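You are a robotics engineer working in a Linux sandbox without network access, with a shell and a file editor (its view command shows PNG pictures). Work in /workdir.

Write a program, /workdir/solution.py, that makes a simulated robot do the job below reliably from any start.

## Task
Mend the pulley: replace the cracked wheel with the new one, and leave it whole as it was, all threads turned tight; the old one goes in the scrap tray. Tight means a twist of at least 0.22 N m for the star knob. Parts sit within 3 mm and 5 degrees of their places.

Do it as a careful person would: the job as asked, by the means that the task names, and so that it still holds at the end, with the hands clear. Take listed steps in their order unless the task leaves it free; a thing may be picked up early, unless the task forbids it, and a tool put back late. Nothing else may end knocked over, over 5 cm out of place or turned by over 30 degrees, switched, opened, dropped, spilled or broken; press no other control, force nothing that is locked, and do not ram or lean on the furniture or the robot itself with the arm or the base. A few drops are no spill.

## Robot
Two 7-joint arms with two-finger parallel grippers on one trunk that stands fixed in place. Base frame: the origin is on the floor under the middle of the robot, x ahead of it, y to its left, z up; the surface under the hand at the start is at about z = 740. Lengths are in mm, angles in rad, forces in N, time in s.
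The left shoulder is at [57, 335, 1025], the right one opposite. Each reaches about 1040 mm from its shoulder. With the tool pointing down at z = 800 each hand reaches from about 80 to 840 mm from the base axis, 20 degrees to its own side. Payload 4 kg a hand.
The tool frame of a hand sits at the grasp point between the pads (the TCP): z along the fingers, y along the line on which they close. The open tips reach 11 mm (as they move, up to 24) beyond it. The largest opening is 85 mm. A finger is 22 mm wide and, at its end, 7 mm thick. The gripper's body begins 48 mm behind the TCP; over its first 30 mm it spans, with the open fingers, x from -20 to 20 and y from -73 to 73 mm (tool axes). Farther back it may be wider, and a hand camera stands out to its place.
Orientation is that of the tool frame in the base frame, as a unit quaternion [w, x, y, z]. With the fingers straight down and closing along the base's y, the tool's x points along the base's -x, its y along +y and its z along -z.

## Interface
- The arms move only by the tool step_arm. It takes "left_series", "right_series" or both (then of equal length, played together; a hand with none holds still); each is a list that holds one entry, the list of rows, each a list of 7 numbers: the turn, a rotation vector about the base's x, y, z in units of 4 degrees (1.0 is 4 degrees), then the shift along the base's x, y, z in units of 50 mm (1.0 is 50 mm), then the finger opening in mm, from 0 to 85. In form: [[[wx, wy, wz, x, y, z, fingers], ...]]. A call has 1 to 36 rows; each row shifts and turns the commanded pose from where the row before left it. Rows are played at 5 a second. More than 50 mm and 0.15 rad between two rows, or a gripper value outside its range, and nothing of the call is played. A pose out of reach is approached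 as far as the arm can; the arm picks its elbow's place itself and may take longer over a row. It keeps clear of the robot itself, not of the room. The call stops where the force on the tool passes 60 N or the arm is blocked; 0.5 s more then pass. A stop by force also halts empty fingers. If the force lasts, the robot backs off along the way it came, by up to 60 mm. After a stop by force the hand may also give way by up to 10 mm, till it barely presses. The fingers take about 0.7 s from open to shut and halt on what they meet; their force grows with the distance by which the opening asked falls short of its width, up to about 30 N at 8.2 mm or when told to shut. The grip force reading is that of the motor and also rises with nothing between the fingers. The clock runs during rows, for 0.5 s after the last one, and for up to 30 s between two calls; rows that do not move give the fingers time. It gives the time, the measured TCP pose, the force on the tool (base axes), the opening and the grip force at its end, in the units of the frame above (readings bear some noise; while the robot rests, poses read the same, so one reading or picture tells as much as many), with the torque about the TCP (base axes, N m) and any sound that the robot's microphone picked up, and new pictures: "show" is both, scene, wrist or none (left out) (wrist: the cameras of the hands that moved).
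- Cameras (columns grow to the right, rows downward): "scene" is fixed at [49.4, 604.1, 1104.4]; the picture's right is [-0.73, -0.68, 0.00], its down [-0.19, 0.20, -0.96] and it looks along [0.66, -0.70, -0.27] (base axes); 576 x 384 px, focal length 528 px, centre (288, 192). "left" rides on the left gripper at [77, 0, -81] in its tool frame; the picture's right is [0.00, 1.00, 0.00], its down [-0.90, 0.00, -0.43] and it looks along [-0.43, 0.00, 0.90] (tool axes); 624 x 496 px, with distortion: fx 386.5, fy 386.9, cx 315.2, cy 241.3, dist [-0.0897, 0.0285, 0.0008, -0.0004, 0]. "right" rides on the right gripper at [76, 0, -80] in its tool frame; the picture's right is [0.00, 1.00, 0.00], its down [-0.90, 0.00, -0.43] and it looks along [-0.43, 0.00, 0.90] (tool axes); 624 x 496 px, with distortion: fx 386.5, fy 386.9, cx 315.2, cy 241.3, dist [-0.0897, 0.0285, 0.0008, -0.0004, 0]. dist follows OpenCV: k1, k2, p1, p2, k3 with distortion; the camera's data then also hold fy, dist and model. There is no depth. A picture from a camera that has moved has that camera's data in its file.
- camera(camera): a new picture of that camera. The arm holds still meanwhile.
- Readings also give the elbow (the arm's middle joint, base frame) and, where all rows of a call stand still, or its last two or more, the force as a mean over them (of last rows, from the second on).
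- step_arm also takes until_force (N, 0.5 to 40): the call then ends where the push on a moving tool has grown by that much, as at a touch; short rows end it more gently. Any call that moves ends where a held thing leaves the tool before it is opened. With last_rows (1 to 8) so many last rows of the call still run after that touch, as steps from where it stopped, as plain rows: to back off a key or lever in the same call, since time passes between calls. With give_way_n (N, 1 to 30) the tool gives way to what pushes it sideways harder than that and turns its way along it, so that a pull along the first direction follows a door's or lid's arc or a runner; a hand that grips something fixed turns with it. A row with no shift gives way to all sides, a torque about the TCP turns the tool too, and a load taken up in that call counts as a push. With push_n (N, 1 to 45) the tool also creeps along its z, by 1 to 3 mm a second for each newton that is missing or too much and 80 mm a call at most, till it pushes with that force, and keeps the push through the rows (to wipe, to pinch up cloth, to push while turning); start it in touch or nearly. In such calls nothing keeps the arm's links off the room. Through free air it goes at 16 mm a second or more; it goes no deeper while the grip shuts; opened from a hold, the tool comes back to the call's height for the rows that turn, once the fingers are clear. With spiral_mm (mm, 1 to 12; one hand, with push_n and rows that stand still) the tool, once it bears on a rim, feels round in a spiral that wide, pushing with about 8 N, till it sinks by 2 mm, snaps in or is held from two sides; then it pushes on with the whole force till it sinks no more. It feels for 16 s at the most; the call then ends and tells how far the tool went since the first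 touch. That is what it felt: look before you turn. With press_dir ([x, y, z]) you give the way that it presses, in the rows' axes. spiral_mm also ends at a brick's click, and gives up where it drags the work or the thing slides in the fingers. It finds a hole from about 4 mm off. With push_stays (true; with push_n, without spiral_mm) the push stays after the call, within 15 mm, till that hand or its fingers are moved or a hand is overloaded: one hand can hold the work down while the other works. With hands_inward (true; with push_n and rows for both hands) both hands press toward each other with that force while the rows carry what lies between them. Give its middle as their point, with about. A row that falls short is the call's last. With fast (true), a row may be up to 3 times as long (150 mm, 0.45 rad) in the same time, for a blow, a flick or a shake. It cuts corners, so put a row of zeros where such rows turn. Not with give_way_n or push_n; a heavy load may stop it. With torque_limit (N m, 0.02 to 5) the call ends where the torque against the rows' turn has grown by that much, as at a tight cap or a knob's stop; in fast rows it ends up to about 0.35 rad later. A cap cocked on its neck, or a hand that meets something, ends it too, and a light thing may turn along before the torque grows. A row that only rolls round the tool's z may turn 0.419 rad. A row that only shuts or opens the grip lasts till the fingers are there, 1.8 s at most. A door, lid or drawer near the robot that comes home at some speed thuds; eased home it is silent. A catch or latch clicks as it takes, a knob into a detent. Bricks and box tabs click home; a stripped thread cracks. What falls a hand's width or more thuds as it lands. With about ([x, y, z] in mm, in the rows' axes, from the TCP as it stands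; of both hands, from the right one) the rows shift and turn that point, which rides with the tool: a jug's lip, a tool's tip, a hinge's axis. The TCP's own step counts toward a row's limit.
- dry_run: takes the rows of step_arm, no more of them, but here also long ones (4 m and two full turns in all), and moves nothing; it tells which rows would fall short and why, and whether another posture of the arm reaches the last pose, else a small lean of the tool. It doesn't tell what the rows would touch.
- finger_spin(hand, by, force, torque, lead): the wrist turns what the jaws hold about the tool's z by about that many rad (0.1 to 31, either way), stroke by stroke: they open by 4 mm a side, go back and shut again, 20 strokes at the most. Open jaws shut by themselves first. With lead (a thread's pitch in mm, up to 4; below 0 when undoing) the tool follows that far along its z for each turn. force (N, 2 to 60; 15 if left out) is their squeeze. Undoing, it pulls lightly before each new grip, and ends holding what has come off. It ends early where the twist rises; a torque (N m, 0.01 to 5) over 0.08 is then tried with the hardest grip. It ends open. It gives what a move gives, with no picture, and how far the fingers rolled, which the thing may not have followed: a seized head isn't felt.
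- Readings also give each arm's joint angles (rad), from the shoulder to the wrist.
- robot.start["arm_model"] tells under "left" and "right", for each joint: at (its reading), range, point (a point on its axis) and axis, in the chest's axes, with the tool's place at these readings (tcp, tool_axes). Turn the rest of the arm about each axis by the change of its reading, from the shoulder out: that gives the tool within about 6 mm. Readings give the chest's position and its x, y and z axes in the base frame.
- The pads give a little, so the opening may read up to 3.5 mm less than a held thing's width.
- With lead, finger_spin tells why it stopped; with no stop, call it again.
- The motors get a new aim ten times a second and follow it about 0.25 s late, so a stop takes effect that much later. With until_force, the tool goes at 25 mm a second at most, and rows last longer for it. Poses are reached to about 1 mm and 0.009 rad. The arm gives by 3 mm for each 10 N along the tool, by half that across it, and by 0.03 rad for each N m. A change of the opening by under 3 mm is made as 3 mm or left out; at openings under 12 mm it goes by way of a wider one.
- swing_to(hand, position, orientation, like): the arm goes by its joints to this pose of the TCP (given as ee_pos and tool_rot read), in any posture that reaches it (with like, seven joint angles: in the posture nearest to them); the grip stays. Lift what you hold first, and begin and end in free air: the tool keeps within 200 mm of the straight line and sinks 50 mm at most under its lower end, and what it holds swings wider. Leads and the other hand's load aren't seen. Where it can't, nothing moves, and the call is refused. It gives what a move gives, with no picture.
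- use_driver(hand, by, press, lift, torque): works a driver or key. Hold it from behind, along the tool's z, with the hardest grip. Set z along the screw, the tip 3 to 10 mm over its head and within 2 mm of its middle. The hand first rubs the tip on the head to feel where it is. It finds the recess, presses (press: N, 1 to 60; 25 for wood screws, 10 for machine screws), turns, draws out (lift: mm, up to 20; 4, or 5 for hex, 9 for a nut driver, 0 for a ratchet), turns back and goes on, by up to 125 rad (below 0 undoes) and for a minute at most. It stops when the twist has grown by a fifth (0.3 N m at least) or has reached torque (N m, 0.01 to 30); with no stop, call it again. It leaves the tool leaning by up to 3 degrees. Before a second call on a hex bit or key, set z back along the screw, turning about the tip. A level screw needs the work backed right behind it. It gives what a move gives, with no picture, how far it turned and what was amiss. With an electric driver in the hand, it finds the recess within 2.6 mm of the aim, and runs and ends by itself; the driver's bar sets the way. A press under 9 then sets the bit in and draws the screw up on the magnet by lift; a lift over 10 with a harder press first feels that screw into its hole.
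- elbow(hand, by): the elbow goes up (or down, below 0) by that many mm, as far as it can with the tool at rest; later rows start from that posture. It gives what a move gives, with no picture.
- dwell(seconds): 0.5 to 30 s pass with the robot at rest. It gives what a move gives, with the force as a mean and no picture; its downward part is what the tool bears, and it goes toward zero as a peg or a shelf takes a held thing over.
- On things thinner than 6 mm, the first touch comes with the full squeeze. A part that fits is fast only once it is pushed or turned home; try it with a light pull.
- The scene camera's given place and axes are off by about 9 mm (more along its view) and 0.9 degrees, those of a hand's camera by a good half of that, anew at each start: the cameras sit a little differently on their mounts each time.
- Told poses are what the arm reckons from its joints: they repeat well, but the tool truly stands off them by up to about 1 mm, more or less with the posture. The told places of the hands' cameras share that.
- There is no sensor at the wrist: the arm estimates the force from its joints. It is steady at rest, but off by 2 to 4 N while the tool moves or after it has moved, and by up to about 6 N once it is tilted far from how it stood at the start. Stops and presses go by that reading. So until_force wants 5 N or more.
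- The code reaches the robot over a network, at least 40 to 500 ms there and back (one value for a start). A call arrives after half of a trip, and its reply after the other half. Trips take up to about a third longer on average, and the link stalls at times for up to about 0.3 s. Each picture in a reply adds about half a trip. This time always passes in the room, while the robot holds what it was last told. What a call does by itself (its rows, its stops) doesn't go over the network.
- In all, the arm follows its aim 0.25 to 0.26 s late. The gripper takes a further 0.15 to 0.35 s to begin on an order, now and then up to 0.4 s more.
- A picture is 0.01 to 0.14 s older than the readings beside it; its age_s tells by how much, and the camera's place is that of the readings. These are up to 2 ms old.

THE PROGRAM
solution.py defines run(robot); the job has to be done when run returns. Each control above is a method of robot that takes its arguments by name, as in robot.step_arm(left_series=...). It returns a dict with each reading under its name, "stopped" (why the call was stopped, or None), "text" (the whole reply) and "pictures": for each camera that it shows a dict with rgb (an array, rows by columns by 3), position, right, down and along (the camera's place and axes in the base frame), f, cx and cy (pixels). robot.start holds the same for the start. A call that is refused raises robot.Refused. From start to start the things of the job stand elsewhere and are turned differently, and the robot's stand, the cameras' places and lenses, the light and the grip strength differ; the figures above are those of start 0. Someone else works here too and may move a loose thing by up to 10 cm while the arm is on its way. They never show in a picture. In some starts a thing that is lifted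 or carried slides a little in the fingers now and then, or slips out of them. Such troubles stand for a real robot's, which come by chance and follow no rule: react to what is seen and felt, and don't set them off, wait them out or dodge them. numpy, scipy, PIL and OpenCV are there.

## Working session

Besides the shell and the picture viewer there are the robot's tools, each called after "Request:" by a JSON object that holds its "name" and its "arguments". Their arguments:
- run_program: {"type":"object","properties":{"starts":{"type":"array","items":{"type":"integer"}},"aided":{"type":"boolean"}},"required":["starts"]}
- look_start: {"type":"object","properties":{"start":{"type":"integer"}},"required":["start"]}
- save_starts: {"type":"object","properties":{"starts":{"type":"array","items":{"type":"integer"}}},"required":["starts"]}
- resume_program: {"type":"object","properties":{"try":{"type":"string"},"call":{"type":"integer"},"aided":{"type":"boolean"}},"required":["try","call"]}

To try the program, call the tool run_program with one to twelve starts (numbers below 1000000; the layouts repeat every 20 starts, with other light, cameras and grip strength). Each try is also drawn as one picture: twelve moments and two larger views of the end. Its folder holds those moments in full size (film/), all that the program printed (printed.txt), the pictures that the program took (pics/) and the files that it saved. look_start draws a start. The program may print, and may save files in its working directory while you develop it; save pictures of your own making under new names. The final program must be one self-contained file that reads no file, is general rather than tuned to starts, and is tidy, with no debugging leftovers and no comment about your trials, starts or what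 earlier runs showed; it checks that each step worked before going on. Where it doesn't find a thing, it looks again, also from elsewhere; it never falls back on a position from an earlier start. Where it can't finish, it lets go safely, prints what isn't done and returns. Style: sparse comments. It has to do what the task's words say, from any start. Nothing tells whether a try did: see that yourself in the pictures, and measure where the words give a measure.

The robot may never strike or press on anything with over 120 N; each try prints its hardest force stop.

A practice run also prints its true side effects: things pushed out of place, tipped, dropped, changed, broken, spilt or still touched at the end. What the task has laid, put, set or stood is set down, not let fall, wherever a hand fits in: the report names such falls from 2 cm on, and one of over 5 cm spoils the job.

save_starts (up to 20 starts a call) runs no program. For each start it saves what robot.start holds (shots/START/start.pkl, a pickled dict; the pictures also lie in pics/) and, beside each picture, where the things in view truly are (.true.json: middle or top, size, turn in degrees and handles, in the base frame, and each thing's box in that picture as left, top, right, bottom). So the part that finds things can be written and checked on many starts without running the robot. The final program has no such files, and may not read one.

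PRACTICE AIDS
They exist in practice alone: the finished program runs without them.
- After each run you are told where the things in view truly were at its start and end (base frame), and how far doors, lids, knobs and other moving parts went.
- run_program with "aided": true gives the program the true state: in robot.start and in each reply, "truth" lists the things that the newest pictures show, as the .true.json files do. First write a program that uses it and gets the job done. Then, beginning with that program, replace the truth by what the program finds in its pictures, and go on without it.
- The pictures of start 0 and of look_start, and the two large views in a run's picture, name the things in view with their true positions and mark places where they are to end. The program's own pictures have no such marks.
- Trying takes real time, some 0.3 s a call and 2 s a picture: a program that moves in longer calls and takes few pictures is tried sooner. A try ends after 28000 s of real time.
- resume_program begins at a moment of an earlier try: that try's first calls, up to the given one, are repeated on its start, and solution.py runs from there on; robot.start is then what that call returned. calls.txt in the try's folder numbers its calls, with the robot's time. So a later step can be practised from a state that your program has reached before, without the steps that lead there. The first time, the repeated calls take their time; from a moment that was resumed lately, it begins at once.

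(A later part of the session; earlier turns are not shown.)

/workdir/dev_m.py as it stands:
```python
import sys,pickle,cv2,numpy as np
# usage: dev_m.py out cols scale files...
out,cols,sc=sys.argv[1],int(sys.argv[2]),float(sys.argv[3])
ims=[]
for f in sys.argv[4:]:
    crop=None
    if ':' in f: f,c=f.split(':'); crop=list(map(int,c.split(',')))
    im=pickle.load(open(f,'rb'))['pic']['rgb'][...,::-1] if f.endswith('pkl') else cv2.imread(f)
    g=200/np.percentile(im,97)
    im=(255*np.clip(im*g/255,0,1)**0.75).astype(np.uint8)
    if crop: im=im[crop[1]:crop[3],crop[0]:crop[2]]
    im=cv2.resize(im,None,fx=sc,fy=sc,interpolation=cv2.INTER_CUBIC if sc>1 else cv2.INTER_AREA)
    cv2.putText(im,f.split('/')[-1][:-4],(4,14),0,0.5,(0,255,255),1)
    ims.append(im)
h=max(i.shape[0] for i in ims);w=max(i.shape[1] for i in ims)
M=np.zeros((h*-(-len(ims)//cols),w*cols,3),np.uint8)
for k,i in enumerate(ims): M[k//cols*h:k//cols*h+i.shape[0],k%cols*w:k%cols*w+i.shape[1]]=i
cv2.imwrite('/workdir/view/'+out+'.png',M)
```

Request:
{"name": "run_program", "arguments": {"starts": [1,2,8,11,15,16,17,7], "aided": true}}

```text
start 1: the program ran to its end; ended at 82 s after 45 calls; force stops 0; side effects: none; picture: runs/008_start1/film.png
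truly, at the start (base frame, mm): side plate middle [695.0, 140.0, 796.0], turned -90.0 degrees; hanger middle [695.0, 140.0, 824.0], turned -90.0 degrees; wheel middle [695.0, 198.0, 764.0], turned -90.0 degrees; spacer middle [695.0, 198.0, 798.0], turned -90.0 degrees; wheel middle [755.0, 422.0, 756.0], turned 42.0 degrees; star knob middle [695.0, 198.0, 819.0], turned -90.0 degrees; star knob middle [695.0, 82.0, 819.0], turned -90.0 degrees; cracked wheel middle [695.0, 82.0, 764.0], turned -90.0 degrees; scrap tray top [690.0, -150.0, 744.0], turned -90.0 degrees; scrap tray middle [690.0, -150.0, 757.0], turned -90.0 degrees; pulley frame middle [695.0, 140.0, 780.0], turned -90.0 degrees; locking comb middle [610.0, 595.0, 763.0], turned 0.0 degrees
truly, at the end (base frame, mm): side plate middle [695.0, 140.0, 796.0], turned -90.0 degrees; hanger middle [695.0, 140.0, 824.0], turned -90.0 degrees; wheel middle [695.0, 198.0, 764.0], turned -90.0 degrees; spacer middle [695.0, 198.0, 798.0], turned -90.0 degrees; wheel middle [731.0, 388.0, 756.0], turned 42.0 degrees; thrust ring middle [695.0, 82.0, 784.0], turned -90.0 degrees; spacer middle [695.0, 82.0, 798.0], turned -90.0 degrees; star knob middle [695.0, 198.0, 819.0], turned -90.0 degrees; star knob middle [695.0, 82.0, 819.0], turned -90.0 degrees; cracked wheel middle [695.0, 82.0, 764.0], turned -90.0 degrees; scrap tray top [690.0, -150.0, 744.0], turned -90.0 degrees; pulley frame middle [695.0, 140.0, 780.0], turned -90.0 degrees; scrap tray middle [690.0, -150.0, 757.0], turned -90.0 degrees; locking comb middle [610.0, 595.0, 763.0], turned 0.0 degrees
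[-1.3 -0.9 -0.7] tz -0.02 w 85.2 gf 0.1 q [-0.6   0.42  3.  ]
cal rt 9 t 10.8 p [695.  107.6 882.3] e [  0.   -2.4 -17.7] f [-0.4  0.3  0.3] tz 0.02 w 85.2 gf 0.1 q [-1.6   0.45  3.06]
cal rt 10 t 12.6 p [694.1 107.4 881. ] e [29.1 -2.6  1. ] f [-0.3  0.3  0.3] tz -0.16 w 85.2 gf 0.0 q [-1.67  0.47  3.06]
cal rt 12 t 14.6 p [693.1 107.3 881.4] e [ -1.9  -2.7 -18.6] f [-0.5  0.  -0.6] tz -0.15 w 85.2 gf 0.0 q [-1.67  0.5   3.05]
   stopped: stopped in row 9 (right hand): the arm was blocked (upper arm on something outside); the commanded pose is now the measured one
   | ['the right upper arm leant on something, up to 34 N', 'stops so far: 1']
   | ['stops so far: 1']
   | ['stops so far: 1']
cal rt 25 t 33.1 p [695.9 168.7 880. ] e [ 0.9 -1.3  0. ] f [-1.6 -1.4 -1.6] tz -0.07 w 85.2 gf 0.0 q [-1.1   0.8   2.75]
   | ['stops so far: 1']
cal rt 28 t 37.2 p [695.7 168.5 900.8] e [ 0.7 -1.5  0.8] f [-0.8 -0.7 -1.5] tz -0.05 w 85.2 gf 0.1 q [-0.9   0.75  1.25]
   | ['stops so far: 1']
cal rt 31 t 41.3 p [664.8 169.3 880. ] e [-0.2 -0.7  0. ] f [-0.6 -0.6 -1. ] tz -0.15 w 85.2 gf 0.0 q [-0.65  0.98 -0.3 ]
   | ['stops so far: 1']
cal rt 34 t 45.4 p [695.6 169.4 901.2] e [ 0.6 -0.6  1.2] f [ 0.2 -1.7 -0.4] tz -0.24 w 85.2 gf 0.1 q [-0.32  0.77 -1.69]
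   | ['stops so far: 1']
   | ['stops so far: 1']
wheel [755. 422. 756.]
   | ['stops so far: 1']
wheel [755. 422. 756.]
   | ['stops so far: 1']
   | ['stops so far: 1']
wheel (array([755., 422., 756.]), 42.0, 0)
   | ['stops so far: 1']
grip rt 47 t 64.4 p [754.4 421.8 786.4] e [-0.6 -0.2  0.9] f [ 0.9 -1.8  0. ] tz 0.06 w 28.7 gf 34.5 q [-1.2   0.56  2.84]
(array([-0.63,  0.24, 30.4 ]), (42.0, 0))
   | ['stops so far: 1']
t 66.7 w 28.7 34.8 (array([-0.53,  0.5 , 30.6 ]), (42.0, 0))
   stopped: stopped in row 3 (left hand): the held thing left the tool; the commanded pose is now the measured one
   | ['heard: thud', 'stops so far: 1']
t 68.3 w 0.0 25.5 (array([-52.46,  22.25, 131.  ]), (42.0, 0))
   | ['stops so far: 1']
t 70.5 w 0.0 25.3 (array([-204.29,  122.13,   45.7 ]), (42.0, 0))
   | ['stops so far: 1']
down rt 56 t 73.5 p [544.7 240.  782.2] e [-0.3  0.  -0.3] f [-1.2 -1.4 -0.9] tz 0.12 w 0.0 gf 25.1 q [-1.23  1.66  1.93]
   | ['stops so far: 1']
   | ['stops so far: 1']
(array([-203.97,  122.3 ,   26.74]), (42.0, 0))
   | ['stops so far: 1']
   | ['stops so far: 1']
end rt 61 t 81.5 p [545.  239.9 861.8] e [-0.  -0.1 -0.7] f [-0.9 -0.5 -2.2] tz -0.1 w 50.0 gf 0.1 q [-1.34  1.59  2.  ]
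abs 1798967118.51212

start 2: the program ran to its end; ended at 95 s after 66 calls; force stops 0; side effects: none; picture: runs/008_start2/film.png
truly, at the start (base frame, mm): side plate middle [545.0, 40.0, 796.0], turned -90.0 degrees; hanger middle [545.0, 40.0, 824.0], turned -90.0 degrees; wheel middle [545.0, 98.0, 764.0], turned -90.0 degrees; spacer middle [545.0, 98.0, 798.0], turned -90.0 degrees; wheel middle [615.0, 339.0, 756.0], turned -117.0 degrees; star knob middle [545.0, 98.0, 819.0], turned -90.0 degrees; star knob middle [545.0, -18.0, 819.0], turned -90.0 degrees; cracked wheel middle [545.0, -18.0, 764.0], turned -90.0 degrees; scrap tray top [540.0, -250.0, 744.0], turned -90.0 degrees; scrap tray middle [540.0, -250.0, 757.0], turned -90.0 degrees; pulley frame middle [545.0, 40.0, 780.0], turned -90.0 degrees; leaflet middle [818.0, -5.0, 873.0], turned -77.0 degrees; locking comb middle [460.0, 495.0, 763.0], turned 0.0 degrees
truly, at the end (base frame, mm): side plate middle [545.0, 40.0, 796.0], turned -90.0 degrees; hanger middle [545.0, 40.0, 824.0], turned -90.0 degrees; wheel middle [545.0, 98.0, 764.0], turned -90.0 degrees; wheel middle [397.0, 270.0, 756.0], turned -117.0 degrees; spacer middle [545.0, -18.0, 798.0], turned -90.0 degrees; star knob middle [545.0, -18.0, 819.0], turned -90.0 degrees; cracked wheel middle [545.0, -18.0, 764.0], turned -90.0 degrees; scrap tray top [540.0, -250.0, 744.0], turned -90.0 degrees; locking comb middle [460.0, 495.0, 763.0], turned 0.0 degrees; pulley frame middle [545.0, 40.0, 780.0], turned -90.0 degrees; scrap tray middle [540.0, -250.0, 757.0], turned -90.0 degrees
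  0.8] tz 0.04 w 85.2 gf 0.1 q [-1.89  1.14  3.06]
cal rt 10 t 12.4 p [545.3   9.3 888.2] e [  0.3  -0.7 -11.8] f [-2.3 -0.5  0.8] tz 0.04 w 85.2 gf 0.1 q [-1.89  1.14  3.06]
cal rt 21 t 26.6 p [545.1  70.2 880.7] e [0.1 0.2 0.7] f [ 1.2 -1.5 -0.6] tz 0.3 w 85.2 gf 0.0 q [-0.58  1.35  2.82]
cal rt 24 t 30.6 p [545.6  70.2 900.1] e [0.6 0.2 0.1] f [ 0.4 -1.6  0.4] tz 0.17 w 85.2 gf 0.1 q [-0.19  1.33  1.48]
cal rt 26 t 33.9 p [515.3  70.3 879.9] e [ 0.3  0.3 -0.1] f [ 0.4 -0.3 -0.4] tz 0.23 w 85.2 gf 0.1 q [0.21 1.48 0.1 ]
cal rt 29 t 37.2 p [544.6  69.8 899.9] e [-0.4 -0.2 -0.1] f [ 0.7 -1.8 -1.5] tz 0.04 w 85.2 gf 0.1 q [ 0.62  1.35 -1.24]
wheel [615. 339. 756.]
wheel [615. 339. 756.]
wheel (array([615., 339., 756.]), -117.0, 0)
grip rt 39 t 51.6 p [615.  338.5 786.1] e [ 0.  -0.5  0.6] f [ 1.5 -1.5  0.8] tz -0.09 w 29.5 gf 37.8 q [-0.36  1.42  2.87]
(array([ 0.07, -0.56, 30.1 ]), (-117.0, 0))
t 53.0 w 29.5 37.6 (array([-0.35,  0.39, 30.2 ]), (-117.0, 0))
t 55.2 w 29.5 37.8 (array([-0.84,  0.29, 30.3 ]), (-117.0, 0))
t 56.4 w 29.5 37.7 (array([-0.04,  0.2 , 30.4 ]), (-117.0, 0))
down rt 48 t 58.5 p [395.4 139.4 785.8] e [ 0.4 -0.6  3.3] f [-0.4 -1.2  3.3] tz 0.19 w 29.5 gf 37.9 q [-0.35  2.04  2.21]
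(array([-0.45,  0.59, 29.7 ]), (-117.0, 0))
t 63.5 w 29.5 37.9 (array([-0.34, -0.01, 29.7 ]), (-117.0, 0))
t 64.9 w 29.5 37.9 (array([-0.53, -0.47, 29.6 ]), (-117.0, 0))
t 65.9 w 29.5 38.0 (array([ 0.01, -0.36, 30.1 ]), (-117.0, 0))
   touch
down rt 59 t 68.4 p [395.5 269.4 785.8] e [ 0.5 -0.6  0. ] f [-0.3 -1.3  0.4] tz 0.25 w 29.5 gf 37.6 q [-0.34  2.19  2.52]
(array([-0.81,  0.39, 29.8 ]), (-117.0, 0))
t 72.1 w 29.5 37.9 (array([-0.86,  0.19, 30.2 ]), (-117.0, 0))
t 74.1 w 29.5 38.6 (array([-0.66, -0.11, 29.4 ]), (-117.0, 0))
t 75.9 w 29.5 37.8 (array([-1.21,  0.58, 30.1 ]), (-117.0, 0))
   touch
down rt 69 t 78.3 p [395.6 139.2 785.8] e [ 0.6 -0.8  0. ] f [ 2.2 -1.3  1.1] tz 0.31 w 29.5 gf 38.1 q [-0.39  2.04  2.17]
(array([-1.4 , -0.12, 29.8 ]), (-117.0, 0))
t 83.5 w 29.5 37.6 (array([-1.1 , -0.12, 30.3 ]), (-117.0, 0))
t 85.5 w 29.5 38.1 (array([-1.29, -0.42, 29.5 ]), (-117.0, 0))
t 87.3 w 29.5 37.5 (array([-1.01,  0.38, 29.5 ]), (-117.0, 0))
   touch
down rt 80 t 89.7 p [395.6 270.1 785.8] e [0.6 0.1 0. ] f [-0.7 -0.6  0. ] tz 0.25 w 29.5 gf 38.3 q [-0.37  2.19  2.47]
(array([-1.24, -0.02, 29.8 ]), (-117.0, 0))
end rt 86 t 94.8 p [395.  269.6 865.8] e [ 0.  -0.4  0. ] f [ 1.  -1.7  0.4] tz 0.26 w 50.0 gf 0.0 q [-0.55  2.1   2.61]
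abs 1798967129.8259463

start 8: the program ran to its end; ended at 86 s after 66 calls; force stops 0; side effects: none; picture: runs/008_start8/film.png
truly, at the start (base frame, mm): side plate middle [695.0, 140.0, 796.0], turned -90.0 degrees; hanger middle [695.0, 140.0, 824.0], turned -90.0 degrees; wheel middle [695.0, 198.0, 764.0], turned -90.0 degrees; spacer middle [695.0, 198.0, 798.0], turned -90.0 degrees; wheel middle [674.0, 396.0, 756.0], turned 106.0 degrees; star knob middle [695.0, 198.0, 819.0], turned -90.0 degrees; star knob middle [695.0, 82.0, 819.0], turned -90.0 degrees; cracked wheel middle [695.0, 82.0, 764.0], turned -90.0 degrees; scrap tray top [690.0, -150.0, 744.0], turned -90.0 degrees; scrap tray middle [690.0, -150.0, 757.0], turned -90.0 degrees; pulley frame middle [695.0, 140.0, 780.0], turned -90.0 degrees; locking comb middle [610.0, 595.0, 763.0], turned 0.0 degrees
truly, at the end (base frame, mm): side plate middle [695.0, 140.0, 796.0], turned -90.0 degrees; hanger middle [695.0, 140.0, 824.0], turned -90.0 degrees; wheel middle [695.0, 198.0, 764.0], turned -90.0 degrees; spacer middle [695.0, 198.0, 798.0], turned -90.0 degrees; wheel middle [545.0, 370.0, 756.0], turned 107.0 degrees; star knob middle [695.0, 198.0, 819.0], turned -90.0 degrees; scrap tray top [690.0, -150.0, 744.0], turned -90.0 degrees; locking comb middle [610.0, 595.0, 763.0], turned 0.0 degrees; scrap tray middle [690.0, -150.0, 757.0], turned -90.0 degrees; pulley frame middle [695.0, 140.0, 780.0], turned -90.0 degrees
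 so far: 1']
t 51.3 w 29.6 33.2 (array([-0.53, -0.23, 30.1 ]), (106.0, 0))
   | ['the right upper arm leant on something, up to 5 N', 'stops so far: 1']
t 52.3 w 29.6 32.4 (array([-0.37,  0.12, 29.9 ]), (106.0, 0))
   touch
   | ['the right upper arm leant on something, up to 5 N', 'stops so far: 1']
down rt 48 t 54.6 p [544.  240.4 786.3] e [-1.   0.4  0. ] f [-0.4 -0.4  1.3] tz 0.02 w 29.6 gf 32.5 q [-1.02  1.66  2.07]
   | ['the right upper arm leant on something, up to 5 N', 'stops so far: 1']
   | ['the right upper arm leant on something, up to 4 N', 'stops so far: 1']
(array([-1.09,  0.25, 30.3 ]), (107.0, 0))
   | ['the right upper arm leant on something, up to 5 N', 'stops so far: 1']
t 58.8 w 29.6 32.5 (array([-1.2 ,  0.34, 30.2 ]), (107.0, 0))
   | ['the right upper arm leant on something, up to 7 N', 'stops so far: 1']
t 60.0 w 29.6 32.7 (array([-0.42,  0.58, 30.1 ]), (107.0, 0))
   | ['stops so far: 1']
t 61.0 w 29.6 32.7 (array([-1.27,  0.03, 30.1 ]), (107.0, 0))
   touch
   | ['stops so far: 1']
down rt 58 t 63.3 p [544.3 369.7 786.4] e [-0.7 -0.3  0. ] f [-0.7 -0.4  1.2] tz -0.02 w 29.6 gf 33.2 q [-1.04  1.68  2.31]
   | ['stops so far: 1']
   | ['stops so far: 1']
(array([-0.85, -0.07, 30.5 ]), (107.0, 0))
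   | ['stops so far: 1']
t 67.7 w 29.6 32.5 (array([-1.15, -0.1 , 29.9 ]), (107.0, 0))
   | ['stops so far: 1']
t 68.9 w 29.6 33.0 (array([-0.85,  0.41, 30.4 ]), (107.0, 0))
   | ['stops so far: 1']
t 69.9 w 29.6 33.3 (array([-1.4 , -0.03, 29.8 ]), (107.0, 0))
   touch
   | ['stops so far: 1']
down rt 67 t 72.2 p [543.9 240.5 786.1] e [-1.1  0.5  0. ] f [-0.6  0.8  2.6] tz 0.0 w 29.6 gf 33.2 q [-1.01  1.66  2.08]
   | ['stops so far: 1']
   | ['stops so far: 1']
(array([-1.1 ,  0.35, 30.2 ]), (107.0, 0))
   | ['stops so far: 1']
t 76.2 w 29.3 32.2 (array([-0.71, -0.51, 30.3 ]), (107.0, 0))
   | ['the right upper arm leant on something, up to 4 N', 'stops so far: 1']
t 77.4 w 29.3 33.0 (array([-1.08,  0.27, 30.  ]), (107.0, 0))
   | ['stops so far: 1']
t 78.4 w 29.3 32.7 (array([-0.91,  0.06, 30.4 ]), (107.0, 0))
   | ['stops so far: 1']
down rt 76 t 80.4 p [544.  370.2 786.2] e [-1.   0.2  3.7] f [-2.4  0.9  6.4] tz 0.11 w 29.3 gf 32.9 q [-1.04  1.68  2.32]
   | ['stops so far: 1']
   | ['stops so far: 1']
(array([-1.05, -0.15, 30.2 ]), (107.0, 0))
   | ['stops so far: 1']
   | ['stops so far: 1']
end rt 81 t 85.8 p [543.7 370.5 862.7] e [-1.3  0.5  0.2] f [-1.5  0.  -0.4] tz 0.06 w 49.6 gf 0.1 q [-1.13  1.62  2.4 ]
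abs 1798967125.037423

start 11: the program ran to its end; ended at 78 s after 45 calls; force stops 0; side effects: none; picture: runs/008_start11/film.png
truly, at the start (base frame, mm): side plate middle [695.0, 140.0, 796.0], turned -90.0 degrees; hanger middle [695.0, 140.0, 824.0], turned -90.0 degrees; wheel middle [695.0, 198.0, 764.0], turned -90.0 degrees; spacer middle [695.0, 198.0, 798.0], turned -90.0 degrees; wheel middle [874.0, 371.0, 756.0], turned -81.0 degrees; spacer middle [695.0, 82.0, 798.0], turned -90.0 degrees; star knob middle [695.0, 198.0, 819.0], turned -90.0 degrees; star knob middle [695.0, 82.0, 819.0], turned -90.0 degrees; cracked wheel middle [695.0, 82.0, 764.0], turned -90.0 degrees; scrap tray top [690.0, -150.0, 744.0], turned -90.0 degrees; scrap tray middle [690.0, -150.0, 757.0], turned -90.0 degrees; locking comb middle [610.0, 595.0, 763.0], turned 0.0 degrees; pulley frame middle [695.0, 140.0, 780.0], turned -90.0 degrees
truly, at the end (base frame, mm): side plate middle [695.0, 140.0, 796.0], turned -90.0 degrees; hanger middle [695.0, 140.0, 824.0], turned -90.0 degrees; wheel middle [695.0, 198.0, 764.0], turned -90.0 degrees; wheel middle [886.0, 376.0, 756.0], turned -73.0 degrees; star knob middle [695.0, 198.0, 819.0], turned -90.0 degrees; star knob middle [695.0, 82.0, 819.0], turned -90.0 degrees; cracked wheel middle [695.0, 82.0, 764.0], turned -90.0 degrees; pulley frame middle [695.0, 140.0, 780.0], turned -90.0 degrees; scrap tray middle [690.0, -150.0, 757.0], turned -90.0 degrees
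37
pulley [695. 140. 796.] wheel [874. 371. 756.]
cal rt 6 t 8.8 p [694.5 110.3 879.8] e [-0.5  0.3 -0.2] f [ 0.8 -0.3  0.3] tz 0.05 w 85.3 gf 0.0 q [-0.69  0.42  2.99]
cal rt 9 t 11.6 p [694.7 109.3 882.1] e [ -0.3  -0.7 -17.9] f [-0.4  1.6 -0.9] tz -0.02 w 85.3 gf 0.0 q [-1.28  0.42  3.06]
cal rt 10 t 13.7 p [694.8 109.5 881.7] e [29.8 -0.5  1.7] f [-0.1  0.9  0.2] tz 0.03 w 85.3 gf 0.1 q [-1.45  0.42  3.06]
cal rt 12 t 15.7 p [693.8 108.9 881.7] e [ -1.2  -1.1 -18.3] f [-0.5  0.2 -1.2] tz 0.05 w 85.3 gf 0.1 q [-1.67  0.46  3.06]
   stopped: stopped in row 9 (right hand): the arm was blocked (upper arm on something outside); the commanded pose is now the measured one
   | ['the right upper arm leant on something, up to 41 N', 'stops so far: 1']
   | ['stops so far: 1']
   | ['stops so far: 1']
cal rt 24 t 32.1 p [695.1 169.8 879.8] e [ 0.1 -0.2 -0.2] f [-1.1 -0.6  0.3] tz -0.02 w 85.3 gf 0.0 q [ 0.82  0.84 -2.83]
   | ['stops so far: 1']
cal rt 26 t 35.2 p [695.1 169.4 885.2] e [  0.1  -0.6 -14.8] f [-0.4 -1.5 -1.1] tz -0.13 w 85.3 gf 0.0 q [ 1.66  0.84 -3.06]
   | ['stops so far: 1']
cal rt 28 t 37.0 p [694.6 168.2 884.8] e [29.6 -1.8  4.8] f [-1.  -0.9 -0.1] tz 0.03 w 85.3 gf 0.0 q [ 1.71  0.85 -3.06]
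   | ['stops so far: 1']
cal rt 29 t 38.8 p [694.6 168.5 885.1] e [ -0.4  -1.5 -14.9] f [-0.9 -0.8  0. ] tz 0.02 w 85.3 gf 0.0 q [ 1.71  0.85 -3.06]
   | ['stops so far: 1']
   | ['stops so far: 1']
wheel [874. 371. 756.]
   | ['stops so far: 1']
wheel [874. 371. 756.]
   | ['stops so far: 1']
   touch
   | ['stops so far: 1']
wheel (array([876., 371., 756.]), -81.0, 0)
   | ['stops so far: 1']
grip rt 45 t 59.3 p [865.8 369.5 795. ] e [-0.34 -1.1   2.6 ] f [-0.9 -1.4  2. ] tz -0.09 w 0.0 gf 21.0 q [1.14 0.63 1.5 ]
(array([-2.65, -7.33, 43.71]), (-73.0, 0))
   | ['stops so far: 1']
t 62.2 w 0.0 20.9 (array([-14.86,  21.23, 130.11]), (-73.0, 0))
   | ['stops so far: 1']
t 65.8 w 0.0 21.4 (array([   3.66, -304.55,  242.88]), (-73.0, 0))
   | ['stops so far: 1']
t 67.2 w 0.0 20.8 (array([  15.4 , -331.34,  163.84]), (-73.0, 0))
   | ['stops so far: 1']
down rt 55 t 70.6 p [544.9 239.7 784.8] e [-0.1  -0.3  -0.08] f [0.3 0.2 0.8] tz 0.05 w 0.0 gf 21.7 q [1.13 2.07 2.18]
   | ['stops so far: 1']
   | ['stops so far: 1']
(array([  17.58, -337.8 ,  147.14]), (-73.0, 0))
   | ['stops so far: 1']
   | ['stops so far: 1']
end rt 60 t 77.6 p [544.7 239.9 864.9] e [-0.3  -0.1   0.02] f [-0.2 -1.1 -0.6] tz -0.16 w 50.0 gf 0.1 q [1.26 1.64 1.7 ]
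abs 1798967117.4373221

start 15: the program ran to its end; ended at 63 s after 45 calls; force stops 0; side effects: none; picture: runs/008_start15/film.png
truly, at the start (base frame, mm): side plate middle [695.0, -10.0, 796.0], turned -90.0 degrees; hanger middle [695.0, -10.0, 824.0], turned -90.0 degrees; wheel middle [695.0, 48.0, 764.0], turned -90.0 degrees; spacer middle [695.0, 48.0, 798.0], turned -90.0 degrees; wheel middle [758.0, 176.0, 756.0], turned 172.0 degrees; spacer middle [695.0, -68.0, 798.0], turned -90.0 degrees; star knob middle [695.0, 48.0, 819.0], turned -90.0 degrees; star knob middle [695.0, -68.0, 819.0], turned -90.0 degrees; cracked wheel middle [695.0, -68.0, 764.0], turned -90.0 degrees; scrap tray top [690.0, -300.0, 744.0], turned -90.0 degrees; scrap tray middle [690.0, -300.0, 757.0], turned -90.0 degrees; pulley frame middle [695.0, -10.0, 780.0], turned -90.0 degrees
truly, at the end (base frame, mm): side plate middle [695.0, -10.0, 796.0], turned -90.0 degrees; hanger middle [695.0, -10.0, 824.0], turned -90.0 degrees; wheel middle [695.0, 48.0, 764.0], turned -90.0 degrees; spacer middle [695.0, 48.0, 798.0], turned -90.0 degrees; wheel middle [534.0, 32.0, 756.0], turned 169.0 degrees; spacer middle [695.0, -68.0, 798.0], turned -90.0 degrees; star knob middle [695.0, 48.0, 819.0], turned -90.0 degrees; star knob middle [695.0, -68.0, 819.0], turned -90.0 degrees; cracked wheel middle [695.0, -68.0, 764.0], turned -90.0 degrees; scrap tray top [690.0, -300.0, 744.0], turned -90.0 degrees; pulley frame middle [695.0, -10.0, 780.0], turned -90.0 degrees; scrap tray middle [690.0, -300.0, 757.0], turned -90.0 degrees; locking comb middle [610.0, 445.0, 763.0], turned 0.0 degrees
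abs 1798967044.5489838
pulley [695. -10. 796.] wheel [758. 176. 756.]
cal rt 4 t 5.1 p [694.7 -40.  879.7] e [-0.3  0.  -0.3] f [ 0.  -0.7 -1.1] tz 0.0 w 85.3 gf 0.1 q [-0.8   0.42  2.97]
cal rt 6 t 7.1 p [695.  -39.9 882.1] e [  0.    0.1 -17.9] f [-0.6  0.1 -0.9] tz -0.02 w 85.3 gf 0.0 q [-1.31  0.42  3.06]
cal rt 7 t 8.6 p [694.5 -40.2 881.6] e [29.5 -0.2  1.6] f [-1.2 -0.4  0. ] tz -0.08 w 85.3 gf 0.0 q [-1.59  0.43  3.06]
cal rt 9 t 9.9 p [693.9 -40.7 881.7] e [ -1.1  -0.7 -18.3] f [ 0.5 -0.1  0.1] tz 0.02 w 85.3 gf 0.0 q [-1.75  0.45  3.06]
cal rt 19 t 23.6 p [695.4  19.8 880.6] e [ 0.4 -0.2  0.6] f [ 0.8 -0.8 -0.1] tz 0.02 w 85.3 gf 0.1 q [-0.45  0.41  3.05]
cal rt 22 t 27.1 p [695.4  20.4 900.3] e [0.4 0.4 0.3] f [ 0.3 -0.7 -0.6] tz 0.06 w 85.3 gf 0.2 q [-0.26  0.44  1.51]
cal rt 25 t 30.5 p [665.7  20.  880.5] e [0.7 0.  0.5] f [ 0.1 -0.2 -0.5] tz 0.09 w 85.3 gf 0.1 q [-0.04  0.64 -0.03]
cal rt 27 t 33.9 p [695.   19.8 899.6] e [ 0.  -0.2 -0.4] f [-1.2 -0.2  0.6] tz -0.06 w 85.3 gf 0.1 q [ 0.19  0.44 -1.53]
wheel [758. 176. 756.]
wheel [758. 176. 756.]
wheel (array([758., 176., 756.]), 172.0, 0)
grip rt 39 t 49.4 p [758.  175.8 785.6] e [ 0.59 -0.33 -0.18] f [-1.4  0.2  0.6] tz -0.02 w 29.2 gf 30.9 q [-0.62  0.51  2.97]
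(array([ 0.88,  0.22, 29.59]), (172.0, 0))
t 51.0 w 29.2 30.8 (array([ 0.69, -0.3 , 29.19]), (172.0, 0))
   stopped: stopped in row 6 (left hand): the held thing left the tool; the commanded pose is now the measured one
   | ['heard: thud']
t 53.3 w 0.0 25.1 (array([  6.19, -50.38, 125.41]), (166.0, 3))
t 54.4 w 0.0 24.3 (array([  2.63, -50.99,  44.41]), (165.0, 0))
down rt 47 t 56.6 p [545.6  90.1 782.9] e [0.6  0.1  0.12] f [0.8 0.2 1. ] tz -0.01 w 0.0 gf 25.1 q [-0.62  1.51  2.41]
(array([ -0.42, -47.09,  29.78]), (169.0, 0))
end rt 54 t 62.8 p [545.6  90.3 863.8] e [0.6  0.3  1.02] f [-0.7  0.4 -0.5] tz 0.04 w 50.3 gf 0.1 q [-0.7   1.41  2.49]
abs 1798967098.1309133

start 16: the program ran to its end; ended at 115 s after 66 calls; force stops 0; side effects: none; picture: runs/008_start16/film.png
truly, at the start (base frame, mm): side plate middle [545.0, 40.0, 796.0], turned -90.0 degrees; hanger middle [545.0, 40.0, 824.0], turned -90.0 degrees; wheel middle [545.0, 98.0, 764.0], turned -90.0 degrees; spacer middle [545.0, 98.0, 798.0], turned -90.0 degrees; wheel middle [403.0, 172.0, 756.0], turned 77.0 degrees; spacer middle [545.0, -18.0, 798.0], turned -90.0 degrees; star knob middle [545.0, 98.0, 819.0], turned -90.0 degrees; star knob middle [545.0, -18.0, 819.0], turned -90.0 degrees; cracked wheel middle [545.0, -18.0, 764.0], turned -90.0 degrees; scrap tray top [540.0, -250.0, 744.0], turned -90.0 degrees; scrap tray middle [540.0, -250.0, 757.0], turned -90.0 degrees; pulley frame middle [545.0, 40.0, 780.0], turned -90.0 degrees; leaflet middle [707.0, 117.0, 873.0], turned -89.0 degrees; locking comb middle [460.0, 495.0, 763.0], turned 0.0 degrees
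truly, at the end (base frame, mm): side plate middle [545.0, 40.0, 796.0], turned -90.0 degrees; hanger middle [545.0, 40.0, 824.0], turned -90.0 degrees; wheel middle [545.0, 98.0, 764.0], turned -90.0 degrees; wheel middle [395.0, 269.0, 756.0], turned 78.0 degrees; spacer middle [545.0, -18.0, 798.0], turned -90.0 degrees; star knob middle [545.0, 98.0, 819.0], turned -90.0 degrees; star knob middle [545.0, -18.0, 819.0], turned -90.0 degrees; cracked wheel middle [545.0, -18.0, 764.0], turned -90.0 degrees; scrap tray top [540.0, -250.0, 744.0], turned -90.0 degrees; locking comb middle [460.0, 495.0, 763.0], turned 0.0 degrees; pulley frame middle [545.0, 40.0, 780.0], turned -90.0 degrees; scrap tray middle [540.0, -250.0, 757.0], turned -90.0 degrees; leaflet middle [707.0, 117.0, 873.0], turned -89.0 degrees
88.8] e [30.  -0.8  8.8] f [-0.7  0.   0. ] tz -0.09 w 85.3 gf 0.2 q [-1.84  1.14  3.06]
cal rt 12 t 14.0 p [545.    9.2 888.7] e [  0.   -0.8 -11.3] f [-0.8  0.   0. ] tz -0.09 w 85.3 gf 0.2 q [-1.84  1.14  3.06]
cal rt 24 t 31.8 p [545.   70.5 880.5] e [0.  0.5 0.5] f [ 0.3  0.1 -0.1] tz 0.0 w 85.3 gf 0.1 q [-0.69  1.34  2.76]
cal rt 27 t 35.8 p [545.1  70.5 901.1] e [0.1 0.5 1.1] f [ 0.   0.5 -2.1] tz -0.05 w 85.3 gf 0.0 q [-0.33  1.33  1.41]
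cal rt 30 t 40.6 p [515.2  69.7 879.4] e [ 0.2 -0.3 -0.6] f [-0.8  0.   0.2] tz 0.02 w 85.3 gf 0.0 q [0.08 1.47 0.02]
cal rt 33 t 44.6 p [545.   70.  900.5] e [0.  0.  0.5] f [-1.9 -0.6 -0.6] tz -0.04 w 85.3 gf 0.1 q [ 0.47  1.35 -1.32]
wheel [403. 172. 756.]
wheel [403. 172. 756.]
wheel (array([403., 172., 756.]), 77.0, 0)
grip rt 47 t 63.1 p [402.3 172.1 785.7] e [-0.7  0.1  0.2] f [-0.3  0.5  0.9] tz 0.04 w 29.2 gf 39.6 q [-0.55  2.06  2.54]
(array([-0.25, -1.11, 29.7 ]), (77.0, 0))
t 65.3 w 29.2 39.4 (array([-0.77, -0.32, 30.3 ]), (77.0, 0))
t 66.4 w 29.2 39.6 (array([-0.7 ,  0.03, 29.7 ]), (77.0, 0))
t 67.8 w 29.2 40.1 (array([ 0.35, -0.57, 30.1 ]), (77.0, 0))
down rt 55 t 70.6 p [394.8 140.2 785.7] e [-0.2  0.2  3.2] f [-0.7  2.   6.4] tz 0.1 w 29.2 gf 39.9 q [-0.55  2.04  2.46]
(array([-0.56, -0.73, 29.7 ]), (77.0, 0))
t 76.8 w 29.2 39.8 (array([-0.28,  0.01, 30.4 ]), (77.0, 0))
t 79.1 w 29.2 40.4 (array([-0.57, -0.28, 29.6 ]), (77.0, 0))
t 81.2 w 29.2 39.9 (array([-0.39, -0.37, 29.5 ]), (77.0, 0))
   touch
down rt 69 t 84.3 p [395.1 270.  785.8] e [0.1 0.  0. ] f [0.  0.1 0.1] tz 0.02 w 29.2 gf 39.6 q [-0.65  2.18  2.63]
(array([-0.15, -1.03, 29.8 ]), (78.0, 0))
t 89.1 w 29.2 39.7 (array([-0.25, -0.77, 29.8 ]), (78.0, 0))
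t 90.7 w 29.2 39.7 (array([-0.55, -0.37, 29.9 ]), (78.0, 0))
t 92.0 w 29.2 39.9 (array([-0.66, -0.47, 29.9 ]), (78.0, 0))
   touch
down rt 80 t 95.0 p [394.7 140.2 785.8] e [-0.3  0.2  0. ] f [0.2 0.1 0.2] tz 0.02 w 29.2 gf 39.7 q [-0.69  2.04  2.33]
(array([-0.31, -0.19, 29.8 ]), (78.0, 0))
t 100.2 w 29.2 38.9 (array([-0.08, -0.4 , 29.9 ]), (78.0, 0))
t 102.5 w 29.2 39.8 (array([-0.74, -0.65, 29.8 ]), (78.0, 0))
t 104.6 w 29.2 39.7 (array([-0.45, -0.01, 29.8 ]), (78.0, 0))
   touch
down rt 93 t 107.7 p [394.9 270.2 785.8] e [-0.1  0.2  0. ] f [-1.5  0.9  1.8] tz 0.03 w 29.2 gf 40.0 q [-0.69  2.18  2.59]
(array([-0.42, -1.13, 29.9 ]), (78.0, 0))
end rt 101 t 114.6 p [394.1 269.9 866. ] e [-0.9 -0.1  0.2] f [-0.4  1.4 -1.5] tz 0.01 w 50.4 gf 0.0 q [-0.92  2.1   2.79]
abs 1798967159.0419114

start 17: the program ran to its end; ended at 86 s after 66 calls; force stops 0; side effects: none; picture: runs/008_start17/film.png
truly, at the start (base frame, mm): side plate middle [695.0, 40.0, 796.0], turned -90.0 degrees; hanger middle [695.0, 40.0, 824.0], turned -90.0 degrees; wheel middle [695.0, 98.0, 764.0], turned -90.0 degrees; spacer middle [695.0, 98.0, 798.0], turned -90.0 degrees; wheel middle [691.0, 290.0, 756.0], turned -6.0 degrees; spacer middle [695.0, -18.0, 798.0], turned -90.0 degrees; star knob middle [695.0, 98.0, 819.0], turned -90.0 degrees; star knob middle [695.0, -18.0, 819.0], turned -90.0 degrees; cracked wheel middle [695.0, -18.0, 764.0], turned -90.0 degrees; scrap tray top [690.0, -250.0, 744.0], turned -90.0 degrees; scrap tray middle [690.0, -250.0, 757.0], turned -90.0 degrees; pulley frame middle [695.0, 40.0, 780.0], turned -90.0 degrees; locking comb middle [610.0, 495.0, 763.0], turned 0.0 degrees; leaflet middle [892.0, 131.0, 873.0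], turned -86.0 degrees
truly, at the end (base frame, mm): side plate middle [695.0, 40.0, 796.0], turned -90.0 degrees; hanger middle [695.0, 40.0, 824.0], turned -90.0 degrees; wheel middle [695.0, 98.0, 764.0], turned -90.0 degrees; wheel middle [546.0, 268.0, 756.0], turned -5.0 degrees; star knob middle [695.0, 98.0, 819.0], turned -90.0 degrees; star knob middle [695.0, -18.0, 819.0], turned -90.0 degrees; cracked wheel middle [695.0, -18.0, 764.0], turned -90.0 degrees; scrap tray top [690.0, -250.0, 744.0], turned -90.0 degrees; locking comb middle [610.0, 495.0, 763.0], turned 0.0 degrees; pulley frame middle [695.0, 40.0, 780.0], turned -90.0 degrees; scrap tray middle [690.0, -250.0, 757.0], turned -90.0 degrees; leaflet middle [892.0, 131.0, 873.0], turned -86.0 degrees
']
wheel [691. 290. 756.]
   | ['stops so far: 1']
   | ['stops so far: 1']
wheel (array([691., 290., 756.]), -6.0, 0)
   | ['stops so far: 1']
grip rt 37 t 47.5 p [691.2 289.  786.1] e [ 0.2 -1.   0.6] f [0.8 0.2 3. ] tz 0.29 w 28.7 gf 33.7 q [-0.72  1.04  2.76]
(array([-0.8 ,  0.11, 30.1 ]), (-6.0, 0))
   | ['stops so far: 1']
t 48.8 w 28.7 34.1 (array([-0.96, -0.59, 30.2 ]), (-6.0, 0))
   | ['stops so far: 1']
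t 50.6 w 28.7 33.9 (array([-0.21, -0.09, 29.5 ]), (-6.0, 0))
   | ['stops so far: 1']
t 51.6 w 28.7 33.7 (array([-0.68,  0.4 , 30.  ]), (-6.0, 0))
   touch
   | ['stops so far: 1']
down rt 46 t 53.9 p [545.1 138.5 785.7] e [ 0.1 -1.5  0. ] f [-0.4  1.8  0.7] tz 0.31 w 28.7 gf 33.8 q [-0.7   1.55  2.29]
   | ['stops so far: 1']
   | ['stops so far: 1']
(array([-0.87,  0.61, 29.7 ]), (-5.0, 0))
   | ['stops so far: 1']
t 58.1 w 28.7 33.9 (array([-0.45,  0.12, 30.  ]), (-5.0, 0))
   | ['stops so far: 1']
t 59.3 w 28.7 33.9 (array([-0.49,  0.25, 30.1 ]), (-5.0, 0))
   | ['stops so far: 1']
t 60.5 w 28.7 34.0 (array([-1.32, -0.26, 30.  ]), (-5.0, 0))
   | ['stops so far: 1']
down rt 56 t 62.4 p [545.2 268.3 785.6] e [ 0.2 -1.7  3.1] f [-3.   1.4  5.6] tz 0.48 w 28.7 gf 34.0 q [-0.71  1.67  2.48]
   | ['stops so far: 1']
   | ['stops so far: 1']
(array([-0.81, -0.09, 29.6 ]), (-5.0, 0))
   | ['stops so far: 1']
t 66.8 w 28.7 33.9 (array([-0.49,  0.13, 30.1 ]), (-5.0, 0))
   | ['stops so far: 1']
t 68.0 w 28.7 33.3 (array([-1.08,  0.3 , 29.6 ]), (-5.0, 0))
   | ['stops so far: 1']
t 69.0 w 28.7 33.9 (array([-0.14,  0.07, 29.7 ]), (-5.0, 0))
   | ['stops so far: 1']
down rt 66 t 70.9 p [545.2 138.5 785.5] e [ 0.2 -1.5  3. ] f [-1.2  0.1  6.1] tz 0.32 w 28.7 gf 34.4 q [-0.7   1.55  2.29]
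   | ['stops so far: 1']
   | ['stops so far: 1']
(array([-0.77,  0.6 , 29.6 ]), (-5.0, 0))
   | ['stops so far: 1']
t 75.6 w 28.7 33.6 (array([-1.07,  0.46, 29.7 ]), (-5.0, 0))
   | ['stops so far: 1']
t 76.8 w 28.7 33.6 (array([-0.42, -0.22, 29.8 ]), (-5.0, 0))
   | ['stops so far: 1']
t 77.8 w 28.7 33.2 (array([-0.25, -0.18, 29.6 ]), (-5.0, 0))
   | ['stops so far: 1']
down rt 78 t 79.7 p [545.1 268.4 785.8] e [ 0.1 -1.6  3.3] f [-1.5  0.   7.9] tz 0.53 w 28.7 gf 33.6 q [-0.71  1.67  2.48]
   | ['stops so far: 1']
   | ['stops so far: 1']
(array([-1.01, -0.18, 29.9 ]), (-5.0, 0))
   | ['stops so far: 1']
   | ['stops so far: 1']
end rt 84 t 85.5 p [545.2 268.5 862.8] e [ 0.2 -1.5  0.3] f [ 0.1 -0.5  2.8] tz 0.31 w 50.0 gf 0.0 q [-0.8   1.61  2.56]
abs 1798967141.872087

start 7: the program ran to its end; ended at 82 s after 66 calls; force stops 0; side effects: none; picture: runs/008_start7/film.png
truly, at the start (base frame, mm): side plate middle [595.0, -10.0, 796.0], turned -90.0 degrees; hanger middle [595.0, -10.0, 824.0], turned -90.0 degrees; wheel middle [595.0, 48.0, 764.0], turned -90.0 degrees; spacer middle [595.0, 48.0, 798.0], turned -90.0 degrees; wheel middle [552.0, 210.0, 756.0], turned -144.0 degrees; spacer middle [595.0, -68.0, 798.0], turned -90.0 degrees; star knob middle [595.0, 48.0, 819.0], turned -90.0 degrees; star knob middle [595.0, -68.0, 819.0], turned -90.0 degrees; cracked wheel middle [595.0, -68.0, 764.0], turned -90.0 degrees; scrap tray top [590.0, -300.0, 744.0], turned -90.0 degrees; scrap tray middle [590.0, -300.0, 757.0], turned -90.0 degrees; pulley frame middle [595.0, -10.0, 780.0], turned -90.0 degrees; locking comb middle [510.0, 445.0, 763.0], turned 0.0 degrees
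truly, at the end (base frame, mm): side plate middle [595.0, -10.0, 796.0], turned -90.0 degrees; hanger middle [595.0, -10.0, 824.0], turned -90.0 degrees; wheel middle [595.0, 48.0, 764.0], turned -90.0 degrees; wheel middle [444.0, 219.0, 756.0], turned -148.0 degrees; star knob middle [595.0, 48.0, 819.0], turned -90.0 degrees; cracked wheel middle [595.0, -68.0, 764.0], turned -90.0 degrees; scrap tray top [590.0, -300.0, 744.0], turned -90.0 degrees; locking comb middle [510.0, 445.0, 763.0], turned 0.0 degrees; pulley frame middle [595.0, -10.0, 780.0], turned -90.0 degrees; scrap tray middle [590.0, -300.0, 757.0], turned -90.0 degrees; leaflet middle [849.0, 76.0, 873.0], turned -93.0 degrees
.1  0.2 -0.9] tz 0.05 w 85.2 gf 0.1 q [-1.9   1.06  3.06]
cal rt 8 t 8.4 p [594.4 -41.  887. ] e [ -0.6  -1.  -13. ] f [-0.1  0.3 -0.8] tz 0.05 w 85.2 gf 0.1 q [-1.9   1.06  3.06]
cal rt 17 t 20.9 p [594.8  19.  880. ] e [-0.2 -1.   0. ] f [ 0.8 -3.6  1.3] tz -0.03 w 85.2 gf 0.1 q [-0.58  1.02  2.88]
cal rt 20 t 23.9 p [595.2  20.  900.8] e [0.2 0.  0.8] f [ 2.5 -1.4  1.7] tz -0.05 w 85.2 gf 0.0 q [-0.22  1.    1.47]
cal rt 22 t 27.1 p [565.4  19.7 880. ] e [ 0.4 -0.3  0. ] f [-1.  -1.5  0.2] tz -0.04 w 85.2 gf 0.0 q [0.12 1.17 0.04]
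cal rt 25 t 30.2 p [595.4  19.7 900.2] e [ 0.4 -0.3  0.2] f [ 0.1 -1.2  0.6] tz -0.03 w 85.2 gf 0.0 q [ 0.5   1.03 -1.34]
wheel [552. 210. 756.]
wheel [552. 210. 756.]
wheel (array([552., 210., 756.]), -144.0, 0)
grip rt 35 t 43.8 p [552.2 209.6 785.6] e [ 0.2 -0.4  0.1] f [-0.1 -2.3 -0.4] tz 0.07 w 30.0 gf 43.7 q [-0.53  1.61  2.71]
(array([ 0.35,  0.33, 29.6 ]), (-144.0, 0))
t 45.2 w 30.0 43.8 (array([ 0.12, -0.17, 29.9 ]), (-144.0, 0))
t 46.6 w 30.0 43.2 (array([ 1.1 , -0.37, 29.8 ]), (-144.0, 0))
t 47.7 w 29.5 43.3 (array([ 0.58, -0.38, 29.4 ]), (-148.0, 0))
down rt 42 t 49.6 p [445.5  88.9 785.8] e [ 0.5 -1.1  3.3] f [-0.6 -1.9  6.4] tz 0.08 w 29.5 gf 44.5 q [-0.5   1.8   2.35]
(array([ 0.59,  0.07, 29.8 ]), (-148.0, 0))
t 54.3 w 29.5 43.7 (array([ 0.96, -0.13, 29.7 ]), (-148.0, 0))
t 55.5 w 29.5 44.2 (array([ 0.37,  0.19, 29.9 ]), (-148.0, 0))
t 56.5 w 29.5 43.6 (array([ 0.57, -0.44, 29.4 ]), (-148.0, 0))
   touch
down rt 51 t 58.6 p [445.2 219.2 785.4] e [ 0.2 -0.8  0. ] f [ 0.4 -1.4  0.4] tz 0.03 w 29.5 gf 43.6 q [-0.5   1.99  2.57]
(array([ 0.23, -0.15, 29.5 ]), (-148.0, 0))
t 62.1 w 29.5 43.8 (array([ 0.35, -0.49, 30.1 ]), (-148.0, 0))
t 64.1 w 29.5 43.5 (array([ 0.45, -0.1 , 29.2 ]), (-148.0, 0))
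t 65.8 w 29.5 44.3 (array([ 0.4 ,  0.11, 29.7 ]), (-148.0, 0))
down rt 61 t 67.7 p [445.3  89.5 785.5] e [ 0.3 -0.5  3. ] f [0.5 0.9 4.3] tz 0.05 w 29.5 gf 43.9 q [-0.52  1.8   2.33]
(array([ 0.43, -0.4 , 29.5 ]), (-148.0, 0))
t 73.0 w 29.5 43.6 (array([ 0.85, -0.31, 29.9 ]), (-148.0, 0))
t 74.2 w 29.5 43.7 (array([ 0.98, -0.44, 29.1 ]), (-148.0, 0))
t 75.2 w 29.5 44.1 (array([ 0.69, -0.78, 29.5 ]), (-148.0, 0))
   touch
down rt 71 t 77.2 p [444.9 219.2 785.5] e [-0.1 -0.8  0. ] f [2.6 0.  2.4] tz 0.01 w 29.5 gf 43.9 q [-0.52  1.99  2.55]
(array([ 0.85, -0.31, 29.5 ]), (-148.0, 0))
end rt 76 t 82.2 p [444.7 219.8 865.3] e [-0.3 -0.2 -0.2] f [-0.3 -1.2  0.3] tz 0.08 w 49.9 gf 0.1 q [-0.67  1.92  2.66]
abs 1798967119.9871106
```

```bash
cd /workdir && cat > dev_cam.py <<'E'
import pickle,numpy as np
from scipy.spatial.transform import Rotation as Rot
np.set_printoptions(precision=2,suppress=True,linewidth=200)
for s in range(20):
    d=pickle.load(open(f'shots/{s}/start.pkl','rb'))
    o=[]
    for h in ('left','right'):
        p=d['pictures'][h]; w,x,y,z=d[h+'_tool_rot']; R=Rot.from_quat([x,y,z,w]).inv()
        o.append(f"{R.apply(p['position']-d[h+'_ee_pos']).round(0)} {R.apply(p['along'])[0]:.2f} f{p['f']:.0f} {p.get('model')} k{p['dist'][0]:.2f} {p['rgb'].shape[:2]} q7 {d[h+'_joint angles'][6]:.1f}")
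    print(s,*o)
E
python3 dev_cam.py; cd runs; python3 ../dev_m.py a 4 0.75 008_start2/cal_left[0-3].pkl 008_start16/cal_left[0-3].pkl 008_start16/ov_*.pkl
```

```text
0 [ 77.   1. -82.] -0.43 f386 radial k-0.09 (496, 624) q7 2.6 [ 77.   1. -80.] -0.43 f386 radial k-0.09 (496, 624) q7 2.6
1 [ 77.   1. -82.] -0.43 f386 radial k-0.09 (496, 624) q7 2.5 [ 78.   1. -82.] -0.43 f386 radial k-0.09 (496, 624) q7 2.5
2 [ 77.   1. -82.] -0.43 f386 radial k-0.09 (496, 624) q7 2.6 [ 78.   1. -82.] -0.43 f386 radial k-0.09 (496, 624) q7 2.5
3 [ 78.   1. -82.] -0.43 f386 radial k-0.09 (496, 624) q7 2.4 [ 78.   1. -82.] -0.43 f386 radial k-0.09 (496, 624) q7 2.5
4 [ 78.   1. -82.] -0.43 f386 radial k-0.09 (496, 624) q7 2.7 [ 78.   1. -82.] -0.43 f386 radial k-0.09 (496, 624) q7 2.5
5 [ 77.   1. -82.] -0.43 f386 radial k-0.09 (496, 624) q7 2.6 [ 78.   1. -82.] -0.43 f386 radial k-0.09 (496, 624) q7 2.5
6 [ 78.   1. -82.] -0.43 f386 radial k-0.09 (496, 624) q7 -2.7 [ 78.   2. -82.] -0.43 f386 radial k-0.09 (496, 624) q7 2.5
7 [ 78.   1. -82.] -0.43 f386 radial k-0.09 (496, 624) q7 2.6 [ 78.   1. -82.] -0.43 f386 radial k-0.09 (496, 624) q7 2.5
8 [ 78.   1. -82.] -0.43 f386 radial k-0.09 (496, 624) q7 2.5 [ 78.   2. -82.] -0.43 f386 radial k-0.09 (496, 624) q7 2.5
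9 [ 78.   1. -82.] -0.43 f386 radial k-0.09 (496, 624) q7 2.8 [ 78.   1. -82.] -0.43 f386 radial k-0.09 (496, 624) q7 2.6
10 [ 78.   1. -82.] -0.43 f386 radial k-0.09 (496, 624) q7 2.9 [ 78.   1. -82.] -0.43 f386 radial k-0.09 (496, 624) q7 2.5
11 [ 77.   1. -82.] -0.43 f386 radial k-0.09 (496, 624) q7 -2.7 [ 78.   1. -82.] -0.43 f386 radial k-0.09 (496, 624) q7 2.5
12 [ 77.   1. -82.] -0.43 f386 radial k-0.09 (496, 624) q7 2.7 [ 78.   1. -82.] -0.43 f386 radial k-0.09 (496, 624) q7 2.4
13 [ 78.   1. -82.] -0.43 f386 radial k-0.09 (496, 624) q7 2.3 [ 78.   1. -82.] -0.43 f386 radial k-0.09 (496, 624) q7 2.5
14 [ 78.   1. -82.] -0.43 f386 radial k-0.09 (496, 624) q7 2.4 [ 78.   1. -82.] -0.43 f386 radial k-0.09 (496, 624) q7 2.5
15 [ 77.   1. -82.] -0.43 f386 radial k-0.09 (496, 624) q7 2.5 [ 78.   1. -82.] -0.43 f386 radial k-0.09 (496, 624) q7 2.5
16 [ 78.   1. -82.] -0.43 f386 radial k-0.09 (496, 624) q7 2.6 [ 78.   1. -81.] -0.43 f386 radial k-0.09 (496, 624) q7 2.5
17 [ 78.   1. -82.] -0.43 f386 radial k-0.09 (496, 624) q7 2.7 [ 78.   1. -81.] -0.43 f386 radial k-0.09 (496, 624) q7 2.5
18 [ 78.   1. -82.] -0.43 f386 radial k-0.09 (496, 624) q7 2.8 [ 78.   1. -82.] -0.43 f386 radial k-0.09 (496, 624) q7 2.5
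19 [ 78.   1. -82.] -0.43 f386 radial k-0.09 (496, 624) q7 2.6 [ 78.   1. -82.] -0.43 f386 radial k-0.09 (496, 624) q7 2.5
```

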